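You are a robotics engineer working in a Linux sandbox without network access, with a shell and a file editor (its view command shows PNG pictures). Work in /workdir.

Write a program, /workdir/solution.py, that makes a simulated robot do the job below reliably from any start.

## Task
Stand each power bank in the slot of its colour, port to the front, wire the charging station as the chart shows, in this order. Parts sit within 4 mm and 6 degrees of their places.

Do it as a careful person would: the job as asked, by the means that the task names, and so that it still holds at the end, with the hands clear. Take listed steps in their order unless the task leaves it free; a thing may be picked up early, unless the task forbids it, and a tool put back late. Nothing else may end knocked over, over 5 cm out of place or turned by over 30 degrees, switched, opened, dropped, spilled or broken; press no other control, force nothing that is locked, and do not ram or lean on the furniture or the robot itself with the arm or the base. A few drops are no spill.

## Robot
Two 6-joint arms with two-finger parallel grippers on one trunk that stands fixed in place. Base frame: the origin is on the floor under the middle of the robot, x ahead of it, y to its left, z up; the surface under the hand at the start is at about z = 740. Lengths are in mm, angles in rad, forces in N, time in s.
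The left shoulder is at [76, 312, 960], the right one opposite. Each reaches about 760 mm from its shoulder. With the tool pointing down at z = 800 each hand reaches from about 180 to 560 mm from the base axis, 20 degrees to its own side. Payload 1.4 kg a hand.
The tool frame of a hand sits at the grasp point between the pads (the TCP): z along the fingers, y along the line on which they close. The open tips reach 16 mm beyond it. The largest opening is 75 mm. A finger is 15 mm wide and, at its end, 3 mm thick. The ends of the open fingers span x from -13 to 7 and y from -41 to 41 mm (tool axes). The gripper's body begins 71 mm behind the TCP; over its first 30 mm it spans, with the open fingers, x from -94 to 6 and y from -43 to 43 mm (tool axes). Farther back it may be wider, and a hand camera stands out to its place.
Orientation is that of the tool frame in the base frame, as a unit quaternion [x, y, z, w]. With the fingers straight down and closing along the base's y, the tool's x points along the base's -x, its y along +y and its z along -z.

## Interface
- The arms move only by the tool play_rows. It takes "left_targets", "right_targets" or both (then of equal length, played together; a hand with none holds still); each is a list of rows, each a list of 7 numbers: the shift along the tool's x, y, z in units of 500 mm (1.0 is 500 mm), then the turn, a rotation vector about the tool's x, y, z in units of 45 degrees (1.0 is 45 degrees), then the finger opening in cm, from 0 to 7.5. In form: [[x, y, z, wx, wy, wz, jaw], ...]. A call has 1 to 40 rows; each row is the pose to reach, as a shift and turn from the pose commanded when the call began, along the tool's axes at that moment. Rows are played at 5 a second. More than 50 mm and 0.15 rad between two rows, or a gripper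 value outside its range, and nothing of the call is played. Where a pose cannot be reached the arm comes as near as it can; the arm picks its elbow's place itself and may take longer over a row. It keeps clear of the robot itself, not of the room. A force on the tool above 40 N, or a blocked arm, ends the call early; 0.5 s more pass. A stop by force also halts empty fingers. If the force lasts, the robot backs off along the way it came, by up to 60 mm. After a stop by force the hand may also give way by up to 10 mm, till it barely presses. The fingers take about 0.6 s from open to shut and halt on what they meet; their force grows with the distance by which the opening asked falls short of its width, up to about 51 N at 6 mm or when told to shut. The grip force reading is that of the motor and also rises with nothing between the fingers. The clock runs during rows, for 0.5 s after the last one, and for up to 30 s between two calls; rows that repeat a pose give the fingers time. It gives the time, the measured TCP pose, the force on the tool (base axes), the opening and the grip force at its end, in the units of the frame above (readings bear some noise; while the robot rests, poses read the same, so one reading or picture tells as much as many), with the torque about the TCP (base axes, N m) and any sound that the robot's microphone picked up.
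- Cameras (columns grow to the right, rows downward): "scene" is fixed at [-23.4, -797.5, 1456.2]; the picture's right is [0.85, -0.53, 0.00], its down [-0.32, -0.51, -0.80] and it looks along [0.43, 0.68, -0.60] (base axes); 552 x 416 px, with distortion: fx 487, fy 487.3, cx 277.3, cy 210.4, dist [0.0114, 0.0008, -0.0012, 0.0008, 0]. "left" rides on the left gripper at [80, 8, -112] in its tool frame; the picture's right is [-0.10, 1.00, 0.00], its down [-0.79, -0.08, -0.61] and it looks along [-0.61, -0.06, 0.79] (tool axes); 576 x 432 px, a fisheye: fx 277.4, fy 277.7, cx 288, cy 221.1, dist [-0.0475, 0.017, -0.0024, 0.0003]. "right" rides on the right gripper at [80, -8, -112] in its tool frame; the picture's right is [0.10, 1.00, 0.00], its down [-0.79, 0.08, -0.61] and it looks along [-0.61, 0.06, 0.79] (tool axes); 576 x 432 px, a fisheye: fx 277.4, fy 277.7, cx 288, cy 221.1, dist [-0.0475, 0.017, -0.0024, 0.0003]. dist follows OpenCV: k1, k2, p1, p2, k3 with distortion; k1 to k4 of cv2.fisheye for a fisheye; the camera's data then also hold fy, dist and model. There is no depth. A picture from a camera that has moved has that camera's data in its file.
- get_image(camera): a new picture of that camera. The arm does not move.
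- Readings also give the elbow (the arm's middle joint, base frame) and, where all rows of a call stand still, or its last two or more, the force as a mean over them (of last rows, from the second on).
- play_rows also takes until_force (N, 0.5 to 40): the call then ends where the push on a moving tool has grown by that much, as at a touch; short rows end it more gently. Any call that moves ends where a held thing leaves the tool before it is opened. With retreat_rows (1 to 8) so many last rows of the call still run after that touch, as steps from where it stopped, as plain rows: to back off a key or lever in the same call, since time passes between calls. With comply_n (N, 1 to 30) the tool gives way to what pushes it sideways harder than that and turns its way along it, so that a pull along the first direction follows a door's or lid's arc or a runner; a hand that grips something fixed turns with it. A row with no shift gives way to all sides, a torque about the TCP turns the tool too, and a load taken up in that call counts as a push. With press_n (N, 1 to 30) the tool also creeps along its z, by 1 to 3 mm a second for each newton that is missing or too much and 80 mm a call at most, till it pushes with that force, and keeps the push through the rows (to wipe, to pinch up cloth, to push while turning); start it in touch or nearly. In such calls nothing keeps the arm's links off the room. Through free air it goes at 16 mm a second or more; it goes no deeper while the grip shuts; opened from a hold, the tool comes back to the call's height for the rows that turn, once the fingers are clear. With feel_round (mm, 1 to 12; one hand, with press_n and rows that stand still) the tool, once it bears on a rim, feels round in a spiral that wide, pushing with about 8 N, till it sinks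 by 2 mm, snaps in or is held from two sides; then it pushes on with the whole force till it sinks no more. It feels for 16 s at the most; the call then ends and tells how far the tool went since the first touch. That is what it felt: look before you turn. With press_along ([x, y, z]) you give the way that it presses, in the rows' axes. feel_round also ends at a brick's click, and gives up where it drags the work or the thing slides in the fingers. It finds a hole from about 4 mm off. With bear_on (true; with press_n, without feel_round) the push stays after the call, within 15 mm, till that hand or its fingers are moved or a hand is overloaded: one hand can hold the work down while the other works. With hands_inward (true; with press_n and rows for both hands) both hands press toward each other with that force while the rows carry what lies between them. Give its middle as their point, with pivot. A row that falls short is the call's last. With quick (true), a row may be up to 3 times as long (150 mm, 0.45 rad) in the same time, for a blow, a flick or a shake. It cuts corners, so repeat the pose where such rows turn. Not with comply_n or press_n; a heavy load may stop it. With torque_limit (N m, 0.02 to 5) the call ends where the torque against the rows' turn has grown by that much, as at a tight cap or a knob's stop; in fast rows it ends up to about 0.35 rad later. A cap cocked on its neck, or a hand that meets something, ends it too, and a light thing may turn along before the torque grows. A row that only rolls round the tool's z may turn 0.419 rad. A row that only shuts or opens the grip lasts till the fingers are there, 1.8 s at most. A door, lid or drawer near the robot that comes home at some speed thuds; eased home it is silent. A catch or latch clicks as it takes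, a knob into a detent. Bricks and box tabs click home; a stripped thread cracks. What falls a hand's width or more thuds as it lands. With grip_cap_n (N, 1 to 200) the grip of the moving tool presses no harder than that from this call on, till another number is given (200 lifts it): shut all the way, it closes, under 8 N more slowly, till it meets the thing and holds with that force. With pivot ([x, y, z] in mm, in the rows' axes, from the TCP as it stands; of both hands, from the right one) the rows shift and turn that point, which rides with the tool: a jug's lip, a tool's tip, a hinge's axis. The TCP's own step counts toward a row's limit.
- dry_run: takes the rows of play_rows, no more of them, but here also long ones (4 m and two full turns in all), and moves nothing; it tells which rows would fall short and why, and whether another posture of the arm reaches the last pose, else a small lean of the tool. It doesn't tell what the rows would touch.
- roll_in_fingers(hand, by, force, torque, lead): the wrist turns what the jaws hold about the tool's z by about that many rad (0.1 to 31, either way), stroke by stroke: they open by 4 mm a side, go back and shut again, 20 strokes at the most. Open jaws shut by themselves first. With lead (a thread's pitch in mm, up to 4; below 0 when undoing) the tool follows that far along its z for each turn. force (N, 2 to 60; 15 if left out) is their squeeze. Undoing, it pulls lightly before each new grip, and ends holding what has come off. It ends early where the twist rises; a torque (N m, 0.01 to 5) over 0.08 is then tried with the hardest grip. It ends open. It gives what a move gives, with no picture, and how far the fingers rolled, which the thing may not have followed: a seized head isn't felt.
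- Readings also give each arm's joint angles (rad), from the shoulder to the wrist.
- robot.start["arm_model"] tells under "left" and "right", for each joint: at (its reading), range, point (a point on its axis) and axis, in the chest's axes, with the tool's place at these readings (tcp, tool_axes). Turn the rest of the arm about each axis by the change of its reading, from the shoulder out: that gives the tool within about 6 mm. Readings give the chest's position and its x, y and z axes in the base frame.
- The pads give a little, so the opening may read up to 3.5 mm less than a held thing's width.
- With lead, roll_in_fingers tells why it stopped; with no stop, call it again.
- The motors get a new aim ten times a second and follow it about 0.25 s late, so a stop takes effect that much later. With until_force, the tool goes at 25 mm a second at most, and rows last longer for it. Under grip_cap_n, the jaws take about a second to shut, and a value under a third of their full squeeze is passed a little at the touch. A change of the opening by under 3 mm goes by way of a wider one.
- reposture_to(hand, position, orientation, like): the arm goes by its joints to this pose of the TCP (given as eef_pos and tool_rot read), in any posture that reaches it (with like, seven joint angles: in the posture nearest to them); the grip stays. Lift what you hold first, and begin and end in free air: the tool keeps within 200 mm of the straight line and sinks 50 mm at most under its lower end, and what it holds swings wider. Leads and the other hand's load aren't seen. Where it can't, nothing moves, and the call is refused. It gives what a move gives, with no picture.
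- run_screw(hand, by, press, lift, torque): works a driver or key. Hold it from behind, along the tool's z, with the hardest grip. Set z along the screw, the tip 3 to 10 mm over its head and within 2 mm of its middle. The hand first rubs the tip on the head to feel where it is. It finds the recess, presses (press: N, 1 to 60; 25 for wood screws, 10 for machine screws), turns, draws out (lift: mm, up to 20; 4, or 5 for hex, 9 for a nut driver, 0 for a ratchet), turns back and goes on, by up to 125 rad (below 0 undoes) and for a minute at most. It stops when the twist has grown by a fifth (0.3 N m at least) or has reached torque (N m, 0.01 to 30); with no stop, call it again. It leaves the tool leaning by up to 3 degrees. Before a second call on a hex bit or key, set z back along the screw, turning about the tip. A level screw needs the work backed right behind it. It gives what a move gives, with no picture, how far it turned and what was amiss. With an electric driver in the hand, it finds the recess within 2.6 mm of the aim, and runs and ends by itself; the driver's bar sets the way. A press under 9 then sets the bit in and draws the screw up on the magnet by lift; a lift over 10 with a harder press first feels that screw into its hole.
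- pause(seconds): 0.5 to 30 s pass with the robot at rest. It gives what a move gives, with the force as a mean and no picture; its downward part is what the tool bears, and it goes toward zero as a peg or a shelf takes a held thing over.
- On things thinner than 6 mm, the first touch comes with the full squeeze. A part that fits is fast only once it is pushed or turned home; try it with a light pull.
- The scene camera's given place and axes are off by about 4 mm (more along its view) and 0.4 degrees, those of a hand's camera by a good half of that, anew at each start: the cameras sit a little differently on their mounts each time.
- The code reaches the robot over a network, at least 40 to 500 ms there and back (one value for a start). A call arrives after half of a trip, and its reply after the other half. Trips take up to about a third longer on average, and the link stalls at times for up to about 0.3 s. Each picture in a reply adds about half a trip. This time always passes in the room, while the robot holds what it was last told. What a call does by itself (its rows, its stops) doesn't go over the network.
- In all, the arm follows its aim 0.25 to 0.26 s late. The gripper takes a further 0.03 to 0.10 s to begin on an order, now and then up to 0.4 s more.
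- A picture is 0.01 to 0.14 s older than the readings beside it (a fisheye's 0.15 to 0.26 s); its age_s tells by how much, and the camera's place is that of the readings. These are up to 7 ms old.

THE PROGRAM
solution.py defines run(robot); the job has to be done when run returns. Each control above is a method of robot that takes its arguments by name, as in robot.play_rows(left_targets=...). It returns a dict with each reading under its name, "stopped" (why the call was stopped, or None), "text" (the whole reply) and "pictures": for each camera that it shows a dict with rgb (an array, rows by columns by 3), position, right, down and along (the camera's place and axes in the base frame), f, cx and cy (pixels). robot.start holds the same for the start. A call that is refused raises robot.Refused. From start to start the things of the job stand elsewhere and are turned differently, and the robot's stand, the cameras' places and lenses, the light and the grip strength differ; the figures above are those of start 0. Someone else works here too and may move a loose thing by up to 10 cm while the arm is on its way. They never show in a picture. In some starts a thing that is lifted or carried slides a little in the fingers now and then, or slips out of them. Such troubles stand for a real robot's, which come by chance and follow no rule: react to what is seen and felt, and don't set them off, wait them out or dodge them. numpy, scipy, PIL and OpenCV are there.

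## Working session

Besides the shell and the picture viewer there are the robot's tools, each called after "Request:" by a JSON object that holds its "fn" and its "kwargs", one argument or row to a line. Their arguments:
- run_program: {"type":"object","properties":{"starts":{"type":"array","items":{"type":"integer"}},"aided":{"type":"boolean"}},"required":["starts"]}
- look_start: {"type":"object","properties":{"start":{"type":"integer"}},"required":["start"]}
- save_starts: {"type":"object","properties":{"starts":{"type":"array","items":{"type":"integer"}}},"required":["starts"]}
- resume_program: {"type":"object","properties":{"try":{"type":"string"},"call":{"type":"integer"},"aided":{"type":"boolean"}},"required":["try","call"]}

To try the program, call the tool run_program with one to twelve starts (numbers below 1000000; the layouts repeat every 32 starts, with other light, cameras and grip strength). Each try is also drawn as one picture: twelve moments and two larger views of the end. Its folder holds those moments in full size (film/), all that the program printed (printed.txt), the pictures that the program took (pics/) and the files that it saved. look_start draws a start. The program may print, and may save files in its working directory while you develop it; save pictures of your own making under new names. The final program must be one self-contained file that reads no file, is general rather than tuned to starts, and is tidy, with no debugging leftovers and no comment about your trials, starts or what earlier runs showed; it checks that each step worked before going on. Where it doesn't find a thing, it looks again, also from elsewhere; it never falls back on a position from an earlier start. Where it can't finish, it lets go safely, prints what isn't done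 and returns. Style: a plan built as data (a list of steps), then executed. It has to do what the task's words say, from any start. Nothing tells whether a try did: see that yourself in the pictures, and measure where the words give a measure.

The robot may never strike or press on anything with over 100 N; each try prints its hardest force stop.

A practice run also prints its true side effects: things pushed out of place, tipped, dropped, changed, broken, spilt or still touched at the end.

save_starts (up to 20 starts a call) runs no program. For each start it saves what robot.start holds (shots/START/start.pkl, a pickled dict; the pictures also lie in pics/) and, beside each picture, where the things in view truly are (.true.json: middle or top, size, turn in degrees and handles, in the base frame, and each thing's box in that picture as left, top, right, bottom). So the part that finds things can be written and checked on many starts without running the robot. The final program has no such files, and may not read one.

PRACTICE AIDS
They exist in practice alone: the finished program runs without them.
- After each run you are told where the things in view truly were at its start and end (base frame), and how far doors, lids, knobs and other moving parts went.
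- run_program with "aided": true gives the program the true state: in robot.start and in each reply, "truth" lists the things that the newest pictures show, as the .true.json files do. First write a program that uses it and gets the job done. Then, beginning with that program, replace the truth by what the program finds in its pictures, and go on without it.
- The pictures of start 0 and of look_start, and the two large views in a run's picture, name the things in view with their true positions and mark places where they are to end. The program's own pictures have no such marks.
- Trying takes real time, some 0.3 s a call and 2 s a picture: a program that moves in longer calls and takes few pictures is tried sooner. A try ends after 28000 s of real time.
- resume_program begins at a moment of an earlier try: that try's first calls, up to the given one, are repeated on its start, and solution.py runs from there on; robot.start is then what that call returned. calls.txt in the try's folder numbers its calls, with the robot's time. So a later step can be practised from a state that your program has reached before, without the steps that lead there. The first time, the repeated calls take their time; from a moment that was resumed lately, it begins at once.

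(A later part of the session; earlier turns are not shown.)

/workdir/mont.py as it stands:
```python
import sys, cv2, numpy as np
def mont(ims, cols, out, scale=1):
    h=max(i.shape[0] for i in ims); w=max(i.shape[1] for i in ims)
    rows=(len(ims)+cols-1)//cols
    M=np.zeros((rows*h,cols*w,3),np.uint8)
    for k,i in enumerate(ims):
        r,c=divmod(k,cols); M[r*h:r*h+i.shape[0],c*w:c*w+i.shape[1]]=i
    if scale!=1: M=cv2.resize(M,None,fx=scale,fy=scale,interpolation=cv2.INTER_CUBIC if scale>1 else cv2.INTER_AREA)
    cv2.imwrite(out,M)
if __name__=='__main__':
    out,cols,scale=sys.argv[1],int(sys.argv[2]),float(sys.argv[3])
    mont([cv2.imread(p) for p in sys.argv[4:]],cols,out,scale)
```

```bash
cd /workdir; cat > dev/xlib.py <<'E'
import numpy as np, pickle, os, time
from scipy.spatial.transform import Rotation as Rot
np.set_printoptions(precision=2,suppress=True,linewidth=170)
DOWN=np.diag([-1.,1,-1])
def rx(a): c,s=np.cos(a),np.sin(a); return np.array([[1,0,0],[0,c,-s],[0,s,c]])
def ry(a): c,s=np.cos(a),np.sin(a); return np.array([[c,0,s],[0,1,0],[-s,0,c]])
def rz(a): c,s=np.cos(a),np.sin(a); return np.array([[c,-s,0],[s,c,0],[0,0,1]])
def tool(yaw=0,pitch=0,roll=0): return rz(np.radians(yaw))@rx(np.radians(roll))@ry(-np.radians(pitch))@DOWN
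BASE={'left':np.array([60,300,960.]),'right':np.array([60,-300,960.])}
# canonical joints: azimuth, shoulder, elbow, wrist pitch, wrist swing, roll
def canon(h,q):
    s=1 if h=='right' else -1
    return np.array([s*q[0],q[1],q[3],q[4],-s*(q[5]-np.pi/2),-s*q[6]])
def uncanon(h,c):
    s=1 if h=='right' else -1
    return [s*c[0],c[1],0.,c[2],c[3],np.pi/2-s*c[4],-s*c[5]]
def fk(h,c):
    A=rz(c[0]); R4=A@ry(c[1]+c[2]+c[3]-np.pi)
    w=BASE[h]+A@(np.array([20.,0,0])+ry(c[1])@[0,0,264]+ry(c[1]+c[2]-np.pi/2)@[245,0,60])+R4@[0,0,-74]
    R=R4@rx(c[4])@rz(c[5])@DOWN
    return w+R@[44,0,166.3],R
def ik(h,p,R):
    w=np.array(p)-R@[44,0,166.3]-BASE[h]
    a=np.arctan2(w[1],w[0]); M=rz(-a)@R@DOWN
    phi,b,g=Rot.from_matrix(M).as_euler('YXZ')
    r=np.hypot(w[0],w[1])-20+74*np.sin(phi); z=w[2]+74*np.cos(phi)
    L=np.hypot(245,60); d=np.hypot(r,z)
    cc=(d*d-264**2-L*L)/(2*264*L)
    if abs(cc)>1: return None
    e=np.arccos(cc)
    q2=np.arctan2(r,z)-np.arctan2(L*np.sin(e),264+L*np.cos(e)); q3=e+np.arctan2(60,245)
    return np.array([a,q2,q3,phi+np.pi-q2-q3,b,g])
class X:
    def __init__(s,robot):
        s.r=robot; s.last=robot.start; s.log=[]; s.moves=[]
        s.jaw={h:min(7.5,s.last[h+'_opening']/10) for h in('left','right')}
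        s.cmd={h:s.pose(h) for h in('left','right')}
    def pose(s,h): return np.array(s.last[h+'_eef_pos']),Rot.from_quat(s.last[h+'_tool_rot']).as_matrix()
    def q(s,h): return ik(h,*s.pose(h))
    def note(s,h,tag):
        s.moves.append(dict(h=h,tag=tag,cmd=s.cmd[h],read={k:v for k,v in s.last.items() if k not in('pictures','arm_model','truth')}))
    def sync(s,h,p,R):
        s.last=s.r.reposture_to(hand=h,position=list(map(float,p)),orientation=Rot.from_matrix(R).as_quat().tolist(),like=list(map(float,uncanon(h,ik(h,p,R)))))
        s.cmd[h]=(np.array(p,float),R); s.note(h,'sync'); s.report(h,'sync')
    def report(s,h,tag):
        p,R=s.cmd[h]; p1,R1=s.pose(h); r=s.last
        qc=ik(h,p,R)
        print(tag,h,p.round(1),'err',(p1-p).round(1),'dq',np.degrees(s.q(h)-qc).round(2) if qc is not None else None,r['stopped'],'F',r[h+'_contact_force'],'t',r['time'])
    def path(s,h,poses,jaw=None,hold=0,tag='go',**k):
        if jaw is not None: s.jaw[h]=jaw
        p0,R0=s.cmd[h]
        rows=[[*map(float,R0.T@(p-p0)/500),*map(float,Rot.from_matrix(R0.T@R).as_rotvec()/(np.pi/4)),s.jaw[h]] for p,R in poses]
        rows+=[rows[-1]]*hold
        s.last=s.r.play_rows(**{h+'_targets':rows},**k); s.cmd[h]=poses[-1]; s.note(h,tag); s.report(h,tag)
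        return s.last
    def go(s,h,p,R,step=40,**k):
        p0,R0=s.cmd[h]; p=np.array(p,float); w=Rot.from_matrix(R0.T@R).as_rotvec()
        n=int(max(1,np.ceil(np.linalg.norm(p-p0)/step),np.ceil(np.linalg.norm(w)/0.14)))
        return s.path(h,[(p0+(p-p0)*i/n,R0@Rot.from_rotvec(w*i/n).as_matrix()) for i in range(1,n+1)],**k)
    def pic(s,c,tag=''):
        r=s.r.get_image(camera=c)
        rec=dict(r['pictures'][c]); rec['tag']=tag; rec['cam']=c
        rec['read']={k:v for k,v in s.last.items() if k not in('pictures','arm_model','truth')}
        rec['truth']=r.get('truth'); rec['cmd']=dict(s.cmd)
        s.log.append(rec); print('pic',len(s.log)-1,c,tag)
        return r
    def save(s): pickle.dump((s.log,s.moves),open('log.pkl','wb'))
E
cat > dev/e2.py <<'E'
def run(robot):
    x=X(robot)
    h='right'
    x.sync(h,(370,-150,850),tool(0,35))
    c0=ik(h,*x.cmd[h])
    print(np.degrees(c0))
    x.last=robot.pause(seconds=1); x.report(h,'pause')
    for d in [.5,1,1.5,2,3,4,5,4.5,4,3.5,3,2,1,0,-1,-2,-1.5,-1,-.5,0,.5,1,2]:
        x.path(h,[fk(h,c0+np.radians(d)*np.array([1,.7,-1,1,1,1]))],tag='d%.1f'%d)
    x.last=robot.pause(seconds=2); x.report(h,'pause')
    # mutual views
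    x.go(h,(360,-60,900),tool(0,0))
    x.sync('left',(330,110,930),tool(-90,45))
    x.pic('left','side open')
    x.go(h,(360,-60,900),tool(0,0),jaw=1.2,hold=3)
    x.pic('left','side 12'); x.pic('right','12')
    x.go('left',(400,90,900),tool(-90,50)); x.pic('left','side 12')
    x.go('left',(280,90,960),tool(-90,50)); x.pic('left','side 12')
    x.go(h,(360,-60,900),tool(90,0),jaw=2.5); x.pic('left','front 25'); x.pic('right','25')
    x.go('left',(350,130,900),tool(-90,50)); x.pic('left','front 25')
    x.go(h,(360,-60,900),tool(0,0),jaw=0,hold=3); x.pic('right','0')
    x.go('left',(330,300,900),tool(0,20))
    for p,a in [((330,20,800),(0,35)),((400,20,780),(0,35)),((400,-90,780),(0,35)),((400,-180,780),(0,35)),((400,-270,780),(0,35)),((400,-270,860),(20,10)),((460,-180,880),(0,-10)),((460,-20,880),(0,-10)),((440,100,860),(30,0))]:
        x.go(h,p,tool(*a),jaw=1.2,hold=1); x.pic(h)
    x.go(h,(330,-300,900),tool(0,20))
    h='left'
    for p,a in [((380,190,790),(0,35)),((380,80,790),(0,35)),((400,290,780),(0,35)),((400,290,860),(-30,10)),((500,290,870),(-80,20)),((480,190,860),(0,-15)),((560,190,850),(0,-15))]:
        x.go(h,p,tool(*a),jaw=1.2,hold=1); x.pic(h)
    x.pic('scene')
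    x.save()
E
cat dev/xlib.py dev/e2.py > solution.py; python3 - <<'E'
exec(open('/workdir/dev/xlib.py').read())
import pickle
d=pickle.load(open('/workdir/shots/0/start.pkl','rb'))
for h in('left','right'):
    c=canon(h,d[h+'_joint angles']); p,R=fk(h,c); print(p,d[h+'_eef_pos'],Rot.from_matrix(R).as_quat(),ik(h,p,R)-c)
for h,p,a in [('left',(330,110,930),(-90,45)),('left',(400,90,900),(-90,50)),('left',(280,90,960),(-90,50)),('right',(440,100,860),(30,0)),('right',(460,-20,880),(0,-10)),('left',(560,190,850),(0,-15)),('left',(500,290,870),(-80,20))]:
    c=ik(h,p,tool(*a)); print(h,p,None if c is None else np.degrees(c))
E
```

```text
[ 243.66  480.98 1014.47] [243.8, 480.8, 1014.6] [-0.01  1.    0.01 -0.01] [ 0. -0.  0. -0.  0.  0.]
[ 310.57 -117.12  980.85] [310.5, -117.6, 980.9] [-0.01  1.    0.01  0.  ] [ 0. -0.  0. -0.  0.  0.]
left (330, 110, 930) [-20.98   0.78 120.42  39.1  -41.32 -61.53]
left (400, 90, 900) [-18.06  17.86 109.57  32.29 -46.74 -63.1 ]
left (280, 90, 960) [-26.75 -12.11 127.84  36.06 -43.16 -51.9 ]
right (440, 100, 860) None
right (460, -20, 880) None
left (560, 190, 850) None
left (500, 290, 870) [  0.69  38.91  76.35  61.38 -19.73 -80.11]
```

Request:
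{"fn": "run_program", "kwargs": {
  "starts": [0],
  "aided": true
}}

```text
start 0: the program ran to its end; ended at 85 s after 78 calls; force stops 0; side effects: none; picture: runs/005_start0/film.png
truly, at the start (base frame, mm): power bank middle [499.0, 347.0, 768.0], turned -74.0 degrees; power bank middle [460.0, 429.0, 768.0], turned 89.0 degrees; power bank middle [503.0, 289.0, 768.0], turned -94.0 degrees; red lead middle [358.0, 272.0, 742.0]; large plug middle [298.0, 192.0, 744.0], turned 155.0 degrees; small plug middle [334.0, 176.0, 744.0], turned 155.0 degrees; green lead middle [248.0, -351.0, 742.0]; large plug middle [303.0, -268.0, 744.0], turned -22.0 degrees; small plug middle [266.0, -254.0, 744.0], turned -22.0 degrees; blue lead middle [591.0, 350.0, 742.0]; large plug middle [610.0, 252.0, 744.0], turned -157.0 degrees; yellow lead middle [488.0, -461.0, 742.0]; large plug middle [516.0, -366.0, 744.0], turned -5.0 degrees; small plug middle [476.0, -364.0, 744.0], turned -5.0 degrees; black lead middle [606.0, -523.0, 742.0]; round plug middle [586.0, -426.0, 745.0], turned 23.0 degrees
truly, at the end (base frame, mm): power bank middle [499.0, 347.0, 768.0], turned -74.0 degrees; power bank middle [460.0, 429.0, 768.0], turned 89.0 degrees; power bank middle [503.0, 289.0, 768.0], turned -94.0 degrees; red lead middle [358.0, 272.0, 742.0]; large plug middle [298.0, 192.0, 744.0], turned 155.0 degrees; small plug middle [334.0, 176.0, 744.0], turned 155.0 degrees; green lead middle [248.0, -351.0, 742.0]; large plug middle [303.0, -268.0, 744.0], turned -22.0 degrees; small plug middle [266.0, -254.0, 744.0], turned -22.0 degrees; blue lead middle [591.0, 350.0, 742.0]; large plug middle [610.0, 252.0, 744.0], turned -157.0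 degrees; small plug middle [647.0, 269.0, 744.0], turned -157.0 degrees; yellow lead middle [488.0, -461.0, 742.0]; large plug middle [516.0, -366.0, 744.0], turned -5.0 degrees; small plug middle [476.0, -364.0, 744.0], turned -5.0 degrees; black lead middle [606.0, -523.0, 742.0]
q [-0.34 -0.98  1.61 -0.24  1.59  2.04] None F [-4.0, -0.5, -1.2] t 42.5
pic 7 left front 25
go right [360. -60. 900.] err [ 0.7  1.7 -0.4] dq [ 0.43  0.57 -0.87  0.37 -0.51  0.71] None F [2.3, 1.2, 0.6] t 46.5
pic 8 right 0
go left [330. 300. 900.] err [ 0.9 -5.5 -1.1] dq [-0.29 -1.07  1.49 -1.95 -1.96 -2.02] None F [-2.8, -0.9, -1.5] t 50.0
go right [330.  20. 800.] err [0.7 3.  9.3] dq [-0.28 -1.16 -0.76  1.18  1.26  1.17] None F [0.4, 0.2, 2.0] t 52.0
pic 9 right 
go right [400.  20. 780.] err [-2.4 -7.6  5.4] dq [-0.16 -1.66  1.53  0.63 -0.87 -1.09] None F [-3.3, -3.4, 1.0] t 53.6
pic 10 right 
go right [400. -90. 780.] err [-4.7 -3.  -8. ] dq [ 0.35  1.37 -0.58  1.49 -0.98 -1.37] None F [3.0, 3.0, -1.8] t 55.4
pic 11 right 
go right [ 400. -180.  780.] err [-1.9 -3.7 -7. ] dq [-0.2   1.51 -0.88  1.27 -0.71 -0.91] None F [3.0, 1.6, -2.0] t 57.3
pic 12 right 
go right [ 400. -270.  780.] err [-2.6 -1.  -5.2] dq [ 0.19  1.18 -1.    1.69 -0.96 -1.28] None F [3.9, 1.6, -2.3] t 59.1
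pic 13 right 
go right [ 400. -270.  860.] err [ 1.7 -0.8  1.9] dq [ 0.15 -1.35  1.43 -1.91 -0.93 -1.12] None F [-4.5, 0.1, -1.2] t 61.1
pic 14 right 
go right [ 460. -180.  880.] err [ 2.9 -4.2  4.3] dq [-0.32 -3.04  4.03 -3.24 -0.55  1.15] None F [-7.8, -3.1, -1.0] t 63.2
pic 15 right 
go right [460. -20. 880.] err [   0.4 -164.5    5.4] dq None None F [-9.2, -2.3, -0.3] t 64.4
pic 16 right 
go right [440. 100. 860.] err [  -8.2 -160.2   -9.7] dq None None F [5.5, 3.1, 0.4] t 66.4
pic 17 right 
go right [ 330. -300.  900.] err [  -7.  -162.7   -6.6] dq [-32.76  11.71 -10.51   3.25   9.32  29.62] None F [2.4, -1.1, 0.5] t 69.7
go left [380. 190. 790.] err [-0.9 -1.9  4.8] dq [ 0.17 -1.08 -0.48  1.72 -1.26 -0.74] None F [0.4, 0.4, 1.5] t 71.6
pic 18 left 
go left [380.  80. 790.] err [-0.9 -3.7  5.4] dq [-0.08 -1.48  1.31 -1.7  -1.17 -0.82] None F [-2.7, 3.9, -0.3] t 73.4
pic 19 left 
go left [400. 290. 780.] err [-5.1  1.7 -4.4] dq [-0.24  0.61 -0.4   1.6   1.32  1.18] None F [3.2, -0.7, -1.1] t 75.9
pic 20 left 
go left [400. 290. 860.] err [2.1 4.2 1.9] dq [ 0.45 -1.32  1.4  -1.98  0.75  0.82] None F [-4.9, 0.6, -1.4] t 78.1
pic 21 left 
go left [500. 290. 870.] err [1.  0.4 5.8] dq [-0.34 -1.71  1.5  -1.65  1.06  1.15] None F [-7.0, -0.4, -0.9] t 80.7
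pic 22 left 
go left [480. 190. 860.] err [ 9.1 22.8  6.8] dq None None F [-8.3, 2.6, -0.9] t 83.5
pic 23 left 
go left [560. 190. 850.] err [-72.7  22.7  18.2] dq None None F [1.9, 0.1, 0.6] t 84.8
pic 24 left 
pic 25 scene
```

```bash
cd /workdir; head -40 runs/005_start0/printed.txt | cut -c1-150; cat > dev/vw.py <<'E'
import sys,pickle,cv2,numpy as np
sys.path.insert(0,'/workdir')
from mont import mont
def load(run):
    import glob
    d=pickle.load(open(glob.glob(f'/workdir/runs/{int(run):03d}_*/log.pkl')[0],'rb'))
    return d[0] if isinstance(d,tuple) else d
if __name__=='__main__':
    L=load(sys.argv[1]); out=sys.argv[2]; cols=int(sys.argv[3]); sc=float(sys.argv[4])
    ims=[]
    for a in sys.argv[5:]:
        im=np.ascontiguousarray(L[int(a)]['rgb'][...,::-1])
        cv2.putText(im,a,(2,15),0,.5,(0,255,255)); ims.append(im)
    mont(ims,cols,'/workdir/v/'+out+'.png',sc)
E
python3 dev/vw.py 5 a 3 1 0 1 2 3 4 5 6 7 8
```

```text
sync right [ 370. -150.  850.] err [-15.8  -0.6 -11.5] dq [ 0.4   1.59 -0.74  4.13  1.61 -0.99] None F [4.1, 3.0, -0.2] t 1.4
[ 30.9    6.38 133.15   9.46 -17.13 -26.11]
pause right [ 370. -150.  850.] err [-4.7  3.8 -6.5] dq [ 0.39  1.44 -0.79  1.29  1.01 -0.73] None F [2.2, 2.7, -1.6] t 3.1
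d0.5 right [ 368.6 -146.1  849.6] err [-3.7  0.5 -6.1] dq [ 0.08  1.12 -0.33  0.84  0.43 -0.93] None F [2.6, 0.9, -1.0] t 4.0
d1.0 right [ 367.1 -142.2  849.2] err [-2.6 -2.8 -5.7] dq [-0.29  0.76  0.2   0.27  0.05 -0.86] None F [0.8, 0.2, -1.5] t 4.9
d1.5 right [ 365.6 -138.3  848.8] err [-1.9 -5.3 -5.4] dq [-0.49  0.42  0.72 -0.29 -0.4  -0.84] None F [-0.3, -0.4, -0.8] t 5.8
d2.0 right [ 364.  -134.4  848.4] err [-2.  -6.7 -5.1] dq [-0.48  0.02  1.31 -0.86 -0.81 -0.91] None F [-2.0, -1.5, -1.2] t 6.7
d3.0 right [ 360.7 -126.7  847.7] err [ 2.3 -4.4  0.6] dq [-0.44 -0.51  0.79 -0.93 -1.04 -1.06] None F [-3.0, -2.7, -1.1] t 7.6
d4.0 right [ 357.1 -119.1  846.9] err [ 2.6 -4.2  2.1] dq [-0.48 -0.96  1.1  -1.28 -0.87 -0.74] None F [-3.0, -3.4, -1.2] t 8.6
d5.0 right [ 353.4 -111.6  846.3] err [ 3.3 -4.6  2.6] dq [-0.65 -1.    0.96 -1.08 -0.84 -1.05] None F [-2.8, -2.7, 0.1] t 9.6
d4.5 right [ 355.3 -115.4  846.6] err [ 0.7 -1.5  2.1] dq [-0.19 -0.66  0.44 -0.31 -0.29 -0.44] None F [-2.6, -1.4, 0.0] t 10.5
d4.0 right [ 357.1 -119.1  846.9] err [-0.4  1.3  2. ] dq [ 0.19 -0.35 -0.04  0.14  0.1   0.11] None F [-1.5, -1.1, 0.8] t 11.4
d3.5 right [ 358.9 -122.9  847.3] err [-1.7  4.2  1.8] dq [ 0.58 -0.06 -0.48  0.6   0.44  0.52] None F [-1.8, 0.4, 0.6] t 12.3
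d3.0 right [ 360.7 -126.7  847.7] err [-1.8  4.8  1.2] dq [ 0.47  0.26 -0.89  1.04  0.9   0.7 ] None F [1.6, 1.4, 0.0] t 13.3
d2.0 right [ 364.  -134.4  848.4] err [-4.1  3.2 -3.2] dq [ 0.54  0.91 -0.82  1.33  0.8   0.96] None F [2.2, 2.1, -0.6] t 14.3
d1.0 right [ 367.1 -142.2  849.2] err [-4.6  2.  -6.8] dq [ 0.28  1.56 -0.89  1.39  1.08  1.03] None F [2.5, 3.3, -1.5] t 15.2
d0.0 right [ 370. -150.  850.] err [-3.2  2.5 -6.3] dq [ 0.31  1.64 -1.03  1.24  0.94  1.17] None F [3.5, 2.0, -0.8] t 16.1
d-1.0 right [ 372.7 -157.9  850.8] err [-3.8  1.9 -6. ] dq [ 0.28  1.32 -0.67  1.05  0.88  0.99] None F [3.0, 3.6, -0.7] t 17.1
d-2.0 right [ 375.2 -165.9  851.7] err [-3.5  2.6 -5. ] dq [ 0.22  1.27 -0.98  1.47  1.17  1.07] None F [3.2, 1.9, -0.1] t 18.0
d-1.5 right [ 374.  -161.9  851.3] err [-2.6 -0.4 -4.7] dq [-0.16  0.85 -0.31  0.7   0.76  0.46] None F [2.2, 1.6, -0.7] t 19.0
d-1.0 right [ 372.7 -157.9  850.8] err [-1.5 -3.4 -4.1] dq [-0.48  0.55  0.11  0.25  0.22  0.02] None F [1.4, 0.1, -1.5] t 19.9
d-0.5 right [ 371.4 -153.9  850.4] err [-1.5 -4.4 -4. ] dq [-0.49  0.28  0.56 -0.23 -0.13 -0.42] None F [0.3, -0.8, -1.7] t 20.8
d0.0 right [ 370. -150.  850.] err [-1.7 -4.7 -3.5] dq [-0.35 -0.09  1.06 -0.74 -0.58 -0.85] None F [-1.0, -1.7, -1.7] t 21.7
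d0.5 right [ 368.6 -146.1  849.6] err [-0.9 -5.7 -2.1] dq [-0.38 -0.43  1.26 -0.95 -0.99 -1.  ] None F [-1.6, -2.6, -1.7] t 22.6
d1.0 right [ 367.1 -142.2  849.2] err [ 0.5 -4.9  0.5] dq [-0.45 -0.76  1.06 -0.84 -0.88 -1.13] None F [-2.0, -2.7, -0.9] t 23.6
d2.0 right [ 364.  -134.4  848.4] err [ 0.5 -4.6  1.9] dq [-0.29 -1.32  1.63 -1.51 -1.1  -1.12] None F [-3.7, -3.6, -0.8] t 24.5
pause right [ 364.  -134.4  848.4] err [ 0.6 -3.5  1.5] dq [-0.3  -1.11  1.43 -1.45 -0.74 -0.98] None F [-2.9, -2.1, -0.2] t 27.2
go right [360. -60. 900.] err [12.6 -2.1  2.2] dq [-0.53 -1.7   1.62 -3.7  -1.58  1.15] None F [-4.0, -4.0, -1.3] t 28.9
sync left [330. 110. 930.] err [-3.9  7.9 -7.8] dq [ 0.19  1.43 -0.89  2.68  2.01  1.45] None F [3.7, -1.1, 0.7] t 30.5
pic 0 left side open
go right [360. -60. 900.] err [ 3.2 -3.9  3.7] dq [-0.44 -1.04  0.61 -0.58 -0.55  0.79] None F [-3.8, -3.6, -1.1] t 33.2
pic 1 left side 12
pic 2 right 12
go left [400.  90. 900.] err [-12.3   7.3  -4.4] dq [-0.25 -1.22  1.48  2.    1.94  0.48] None F [-3.6, 0.6, -0.7] t 34.9
pic 3 left side 12
go left [280.  90. 960.] err [ 8.6 -6.   6.3] dq [ 0.28  0.62 -0.85 -1.77 -1.34 -1.28] None F [2.3, 0.9, 1.0] t 36.7
pic 4 left side 12
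go right [360. -60. 900.] err [ 0.5 -5.5 -9.4] dq [-0.58  2.27 -1.05  1.06 -0.6  -2.27] None F [5.0, 3.7, -0.4] t 40.6
pic 5 left front 25
pic 6 right 25
```

View /workdir/v/a.png

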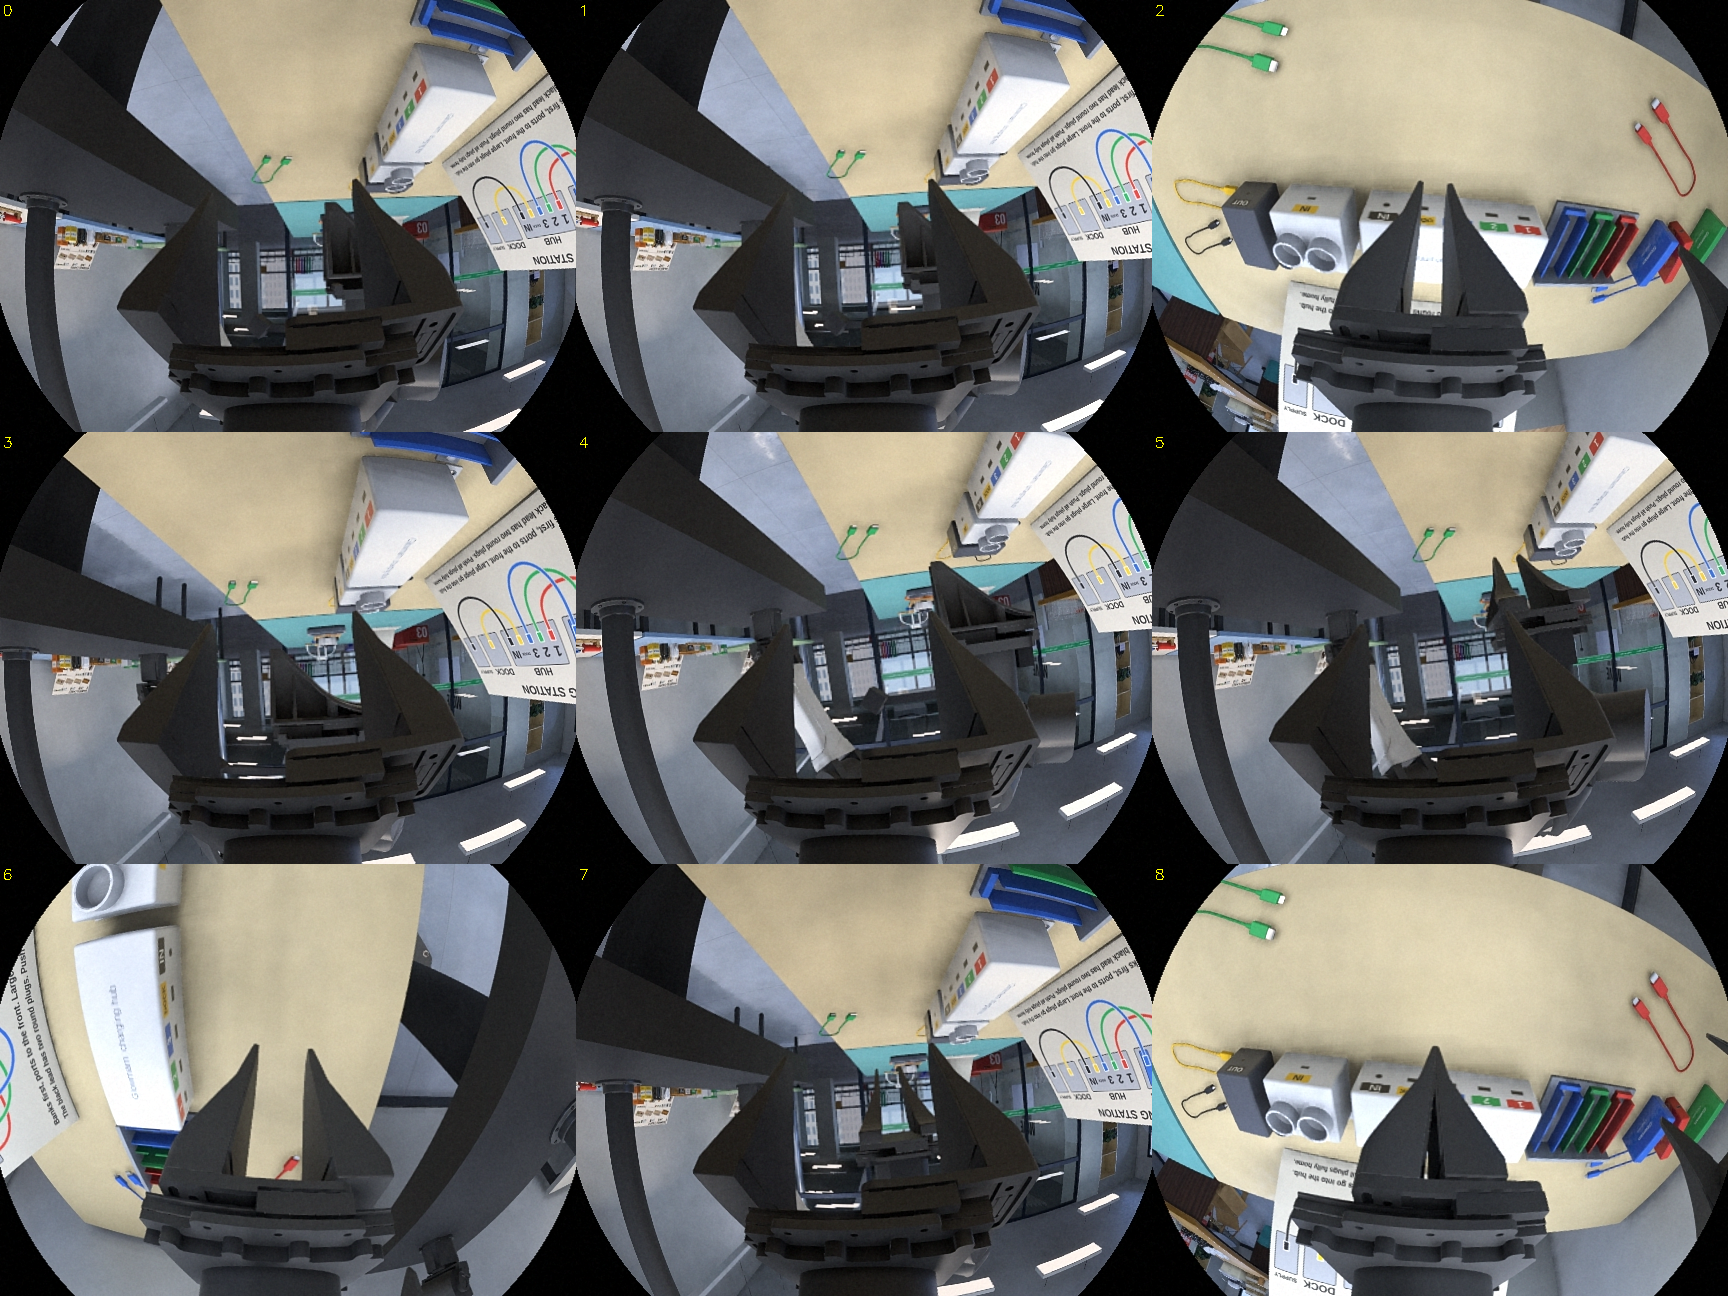

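```bash
cd /workdir; python3 dev/vw.py 5 a 3 1 9 10 11 13 15 17 19 20 22; python3 - <<'E'
import sys; sys.path.insert(0,'dev')
from vw import *
L=load(5); L4=load(4)
def crop(r,x0,y0,x1,y1,k,g=1,flip=True):
    im=r['rgb'][y0:y1,x0:x1,::-1]
    im=(255*(im/255.)**g).astype(np.uint8)
    im=cv2.resize(im,None,fx=k,fy=k,interpolation=cv2.INTER_CUBIC)
    return im[::-1,::-1] if flip else im
mont([crop(L[3],230,170,410,320,4,.5),crop(L[4],280,110,480,300,3.2,.5),crop(L4[7],220,100,360,210,5.4),crop(L4[4],190,20,360,150,4.5)],2,'v/b.png')
E
```

```text
(no output)
```

View /workdir/v/a.png

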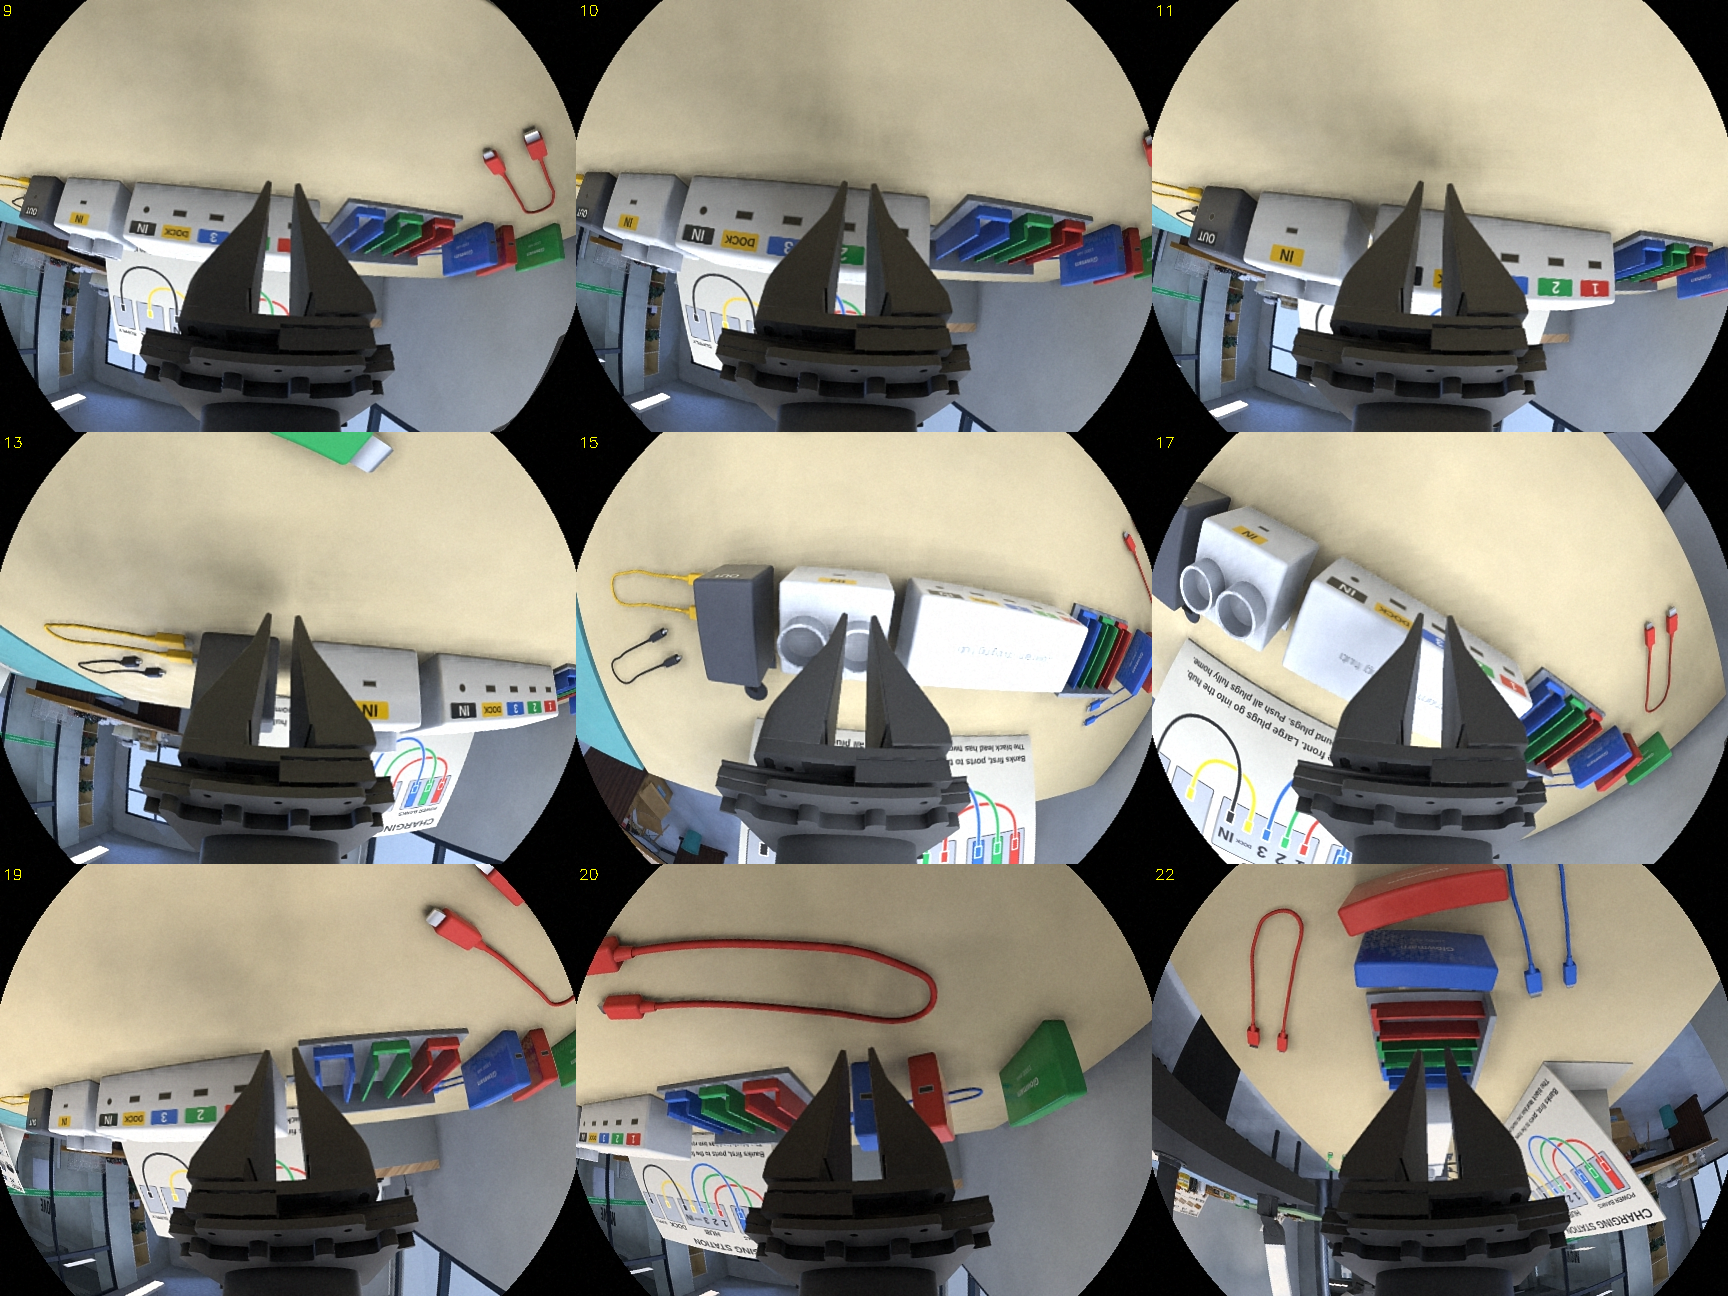

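View /workdir/v/b.png

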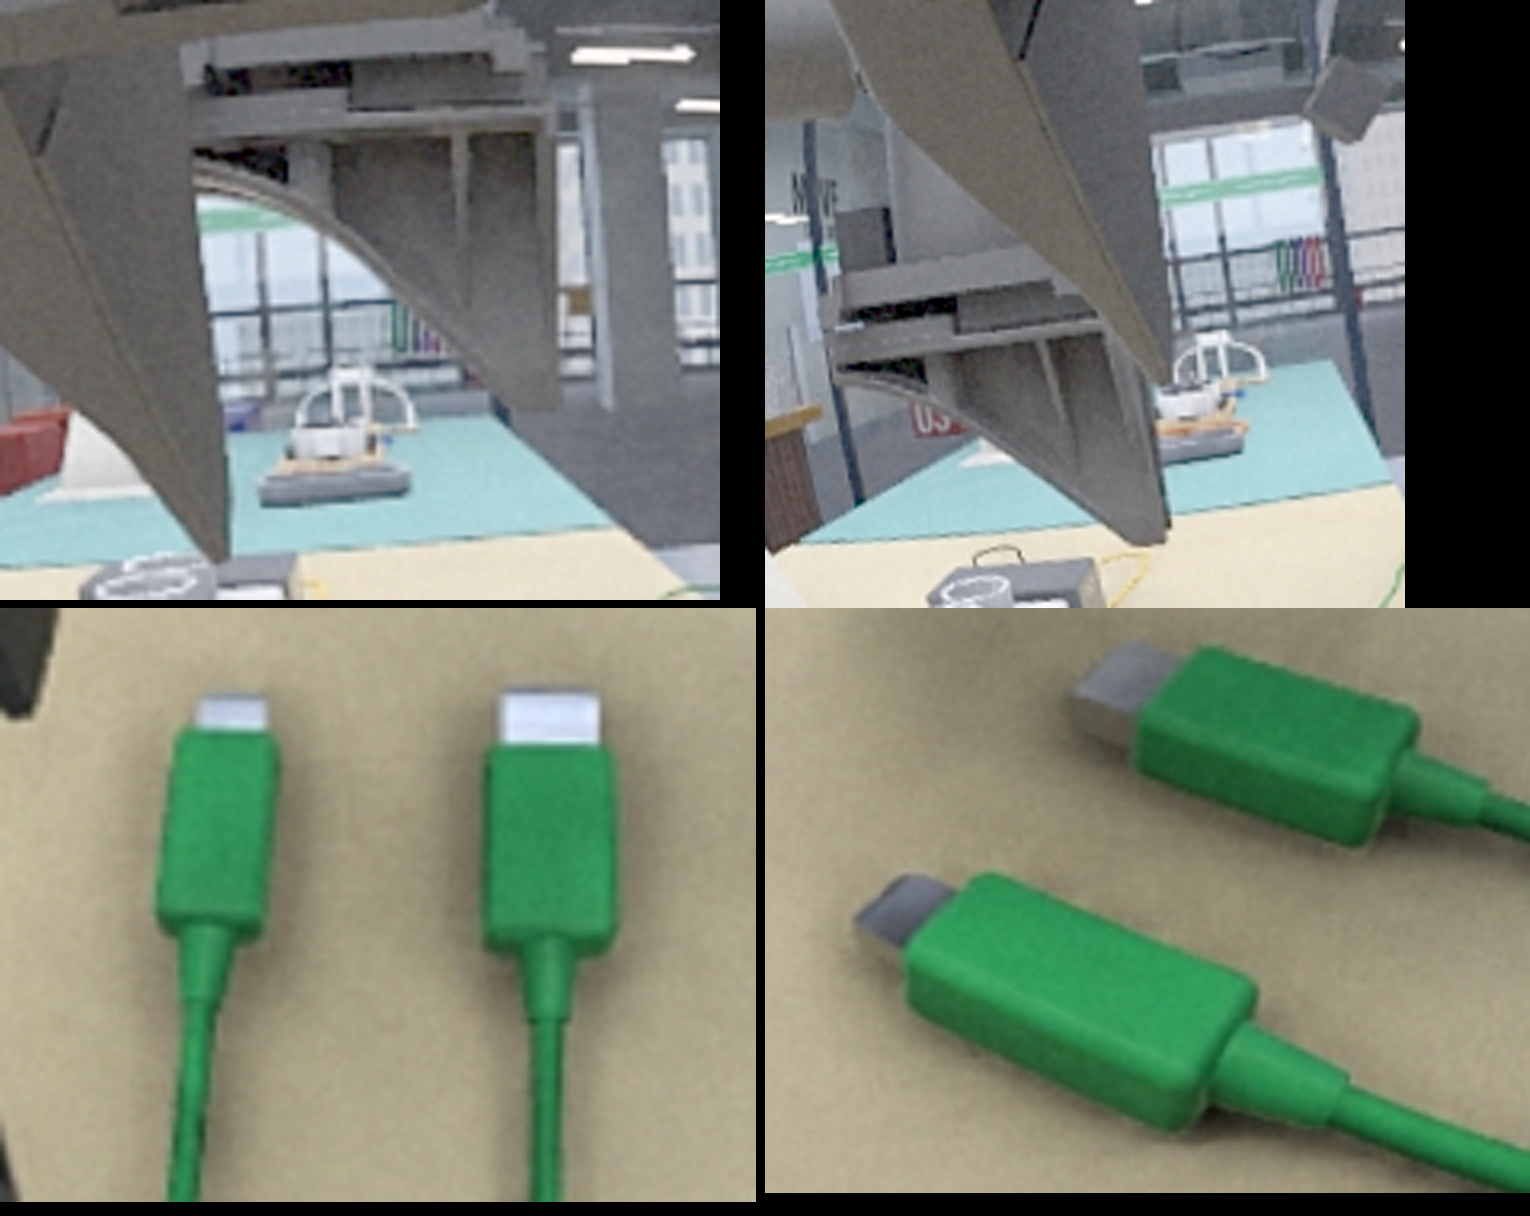

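```bash
cd /workdir; cat > dev/cam.py <<'E'
import numpy as np, cv2
class Cam:
    def __init__(s,d):
        s.rgb=d['rgb']; s.p=np.array(d['position'],float)
        R=np.array([d['right'],d['down'],d['along']],float).T
        u,_,v=np.linalg.svd(R); s.R=u@v
        s.f=np.array([d['f'],d['fy']]); s.c=np.array([d['cx'],d['cy']]); s.k=np.array(d['dist'],float); s.fish=d['model']=='fisheye'
    def projc(s,X):
        X=np.atleast_2d(X)
        if s.fish:
            r=np.hypot(X[:,0],X[:,1])+1e-9; t=np.arctan2(r,X[:,2]); t2=t*t
            g=t*(1+t2*(s.k[0]+t2*(s.k[1]+t2*(s.k[2]+t2*s.k[3]))))/r
            return X[:,:2]*g[:,None]*s.f+s.c
        x=X[:,0]/X[:,2];y=X[:,1]/X[:,2];r2=x*x+y*y;k1,k2,p1,p2,k3=s.k
        g=1+r2*(k1+r2*(k2+r2*k3))
        return np.c_[x*g+2*p1*x*y+p2*(r2+2*x*x),y*g+p1*(r2+2*y*y)+2*p2*x*y]*s.f+s.c
    def proj(s,X): return s.projc((np.atleast_2d(X)-s.p)@s.R)
    def rayc(s,u):
        u=(np.atleast_2d(np.array(u,float))-s.c)/s.f
        if s.fish:
            d=np.hypot(*u.T)+1e-9; t=d.copy()
            for _ in range(8): t2=t*t; t=d/(1+t2*(s.k[0]+t2*(s.k[1]+t2*(s.k[2]+t2*s.k[3]))))
            return np.c_[u*(np.sin(t)/d)[:,None],np.cos(t)]
        x=cv2.undistortPoints(u.reshape(-1,1,2),np.eye(3),s.k).reshape(-1,2)
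        v=np.c_[x,np.ones(len(x))]; return v/np.linalg.norm(v,axis=1,keepdims=True)
    def ray(s,u): return s.rayc(u)@s.R.T
    def plane(s,u,z=740,n=(0,0,1)):
        d=s.ray(u); n=np.array(n,float); return s.p+d*((z-s.p@n)/(d@n))[:,None]
E
python3 - <<'E'
import sys; sys.path.insert(0,'dev')
from cam import *; import pickle
np.set_printoptions(precision=1,suppress=True)
c=Cam(pickle.load(open('shots/0/start.pkl','rb'))['pictures']['scene'])
U=lambda p:(np.array(p,float)-1)/3
B=c.plane(U([(770,605),(908,733),(924,750),(1003,821),(1022,845),(1077,898),(745,593),(662,517),(940,505),(1273,765),(1448,678),(315,425),(888,276)])); print(B)
d=B[0]-B[5]; d/=np.linalg.norm(d); n=np.array([d[1],-d[0],0]); print(np.degrees(np.arctan2(n[1],n[0])))
o=B[:6].mean(0); A=np.array([n,d,[0,0,1]])
F=c.plane(U([(783,590),(808,613),(833,636),(860,662),(888,688),(960,757),(908,672),(768,541),(1003,762),(924,692),(1083,822),(1024,779),(783,568),(889,668),(961,738),(1051,820)]),o@n,n)
o=F[2]*[1,1,0]+[0,0,740]; print(o)
print((F-o)@A.T); print((B-o)@A.T)
print((c.plane(U([(1000,640),(856,514),(1098,715),(1204,775),(1144,727)]),790)-o)@A.T)
print((c.plane(U([(1508,385),(1097,190)]),980)-o)@A.T)
E
```

```text
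[[ 461.8   68.3  740. ]
 [ 466.5 -127.8  740. ]
 [ 465.6 -149.9  740. ]
 [ 469.2 -240.   740. ]
 [ 465.9 -265.5  740. ]
 [ 466.2 -323.1  740. ]
 [ 452.7   94.5  740. ]
 [ 447.7  239.   740. ]
 [ 673.9  120.3  740. ]
 [ 670.5 -298.8  740. ]
 [ 860.  -299.3  740. ]
 [ 231.3  578.1  740. ]
 [ 923.7  576.1  740. ]]
0.6457797488595872
[464.2 -26.6 740. ]
[[   0.    75.1   26.5]
 [  -0.    36.7   26.8]
 [   0.     0.    27.1]
 [  -0.   -38.    26.2]
 [  -0.   -75.6   26.3]
 [   0.  -165.2   24.5]
 [   0.   -99.8   57.7]
 [  -0.    97.1   62.2]
 [   0.  -210.7   54.2]
 [  -0.  -119.9   52.8]
 [  -0.  -291.    63.9]
 [   0.  -232.9   55.8]
 [  -0.    74.2   48.8]
 [   0.   -76.2   45.7]
 [  -0.  -164.8   42. ]
 [   0.  -262.6   42.4]]
[[  -1.3   94.8    0. ]
 [   1.1 -101.3   -0. ]
 [  -0.  -123.3    0. ]
 [   2.6 -213.5    0. ]
 [  -1.  -238.9    0. ]
 [  -1.3 -296.5    0. ]
 [ -10.2  121.2    0. ]
 [ -13.5  265.7    0. ]
 [ 211.3  144.5    0. ]
 [ 203.1 -274.5    0. ]
 [ 392.7 -277.2    0. ]
 [-226.1  607.3    0. ]
 [ 466.3  597.4    0. ]]
[[  86.3  -98.1   50. ]
 [  93.5  108.2   50. ]
 [  90.  -204.7   50. ]
 [ 108.1 -290.7   50. ]
 [ 108.3 -232.    50. ]]
[[ 398.3 -249.3  240. ]
 [ 410.5  194.5  240. ]]
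```

```bash
cd /workdir; cat >> dev/vw.py <<'E'
def crop(r,x0,y0,x1,y1,k,g=1,flip=True):
    im=(r['rgb'] if isinstance(r,dict) else r)[y0:y1,x0:x1,::-1]
    im=(255*(im/255.)**g).astype(np.uint8)
    im=cv2.resize(im,None,fx=k,fy=k,interpolation=cv2.INTER_CUBIC)
    return im[::-1,::-1] if flip else im
E
python3 - <<'E'
import sys; sys.path.insert(0,'dev')
from vw import *
L=load(5); L4=load(4)
mont([crop(L[19],285,150,485,260,4.2,.8),crop(L4[14],150,70,380,250,3.2,.8),crop(L[18],180,150,380,280,4.2,.8),crop(L[22],190,100,380,240,4.2,.8),crop(L[11],30,180,230,300,4.2,.8),crop(L[10],90,160,290,280,4.2,1)],2,'v/b.png')
E
```

```text
(no output)
```

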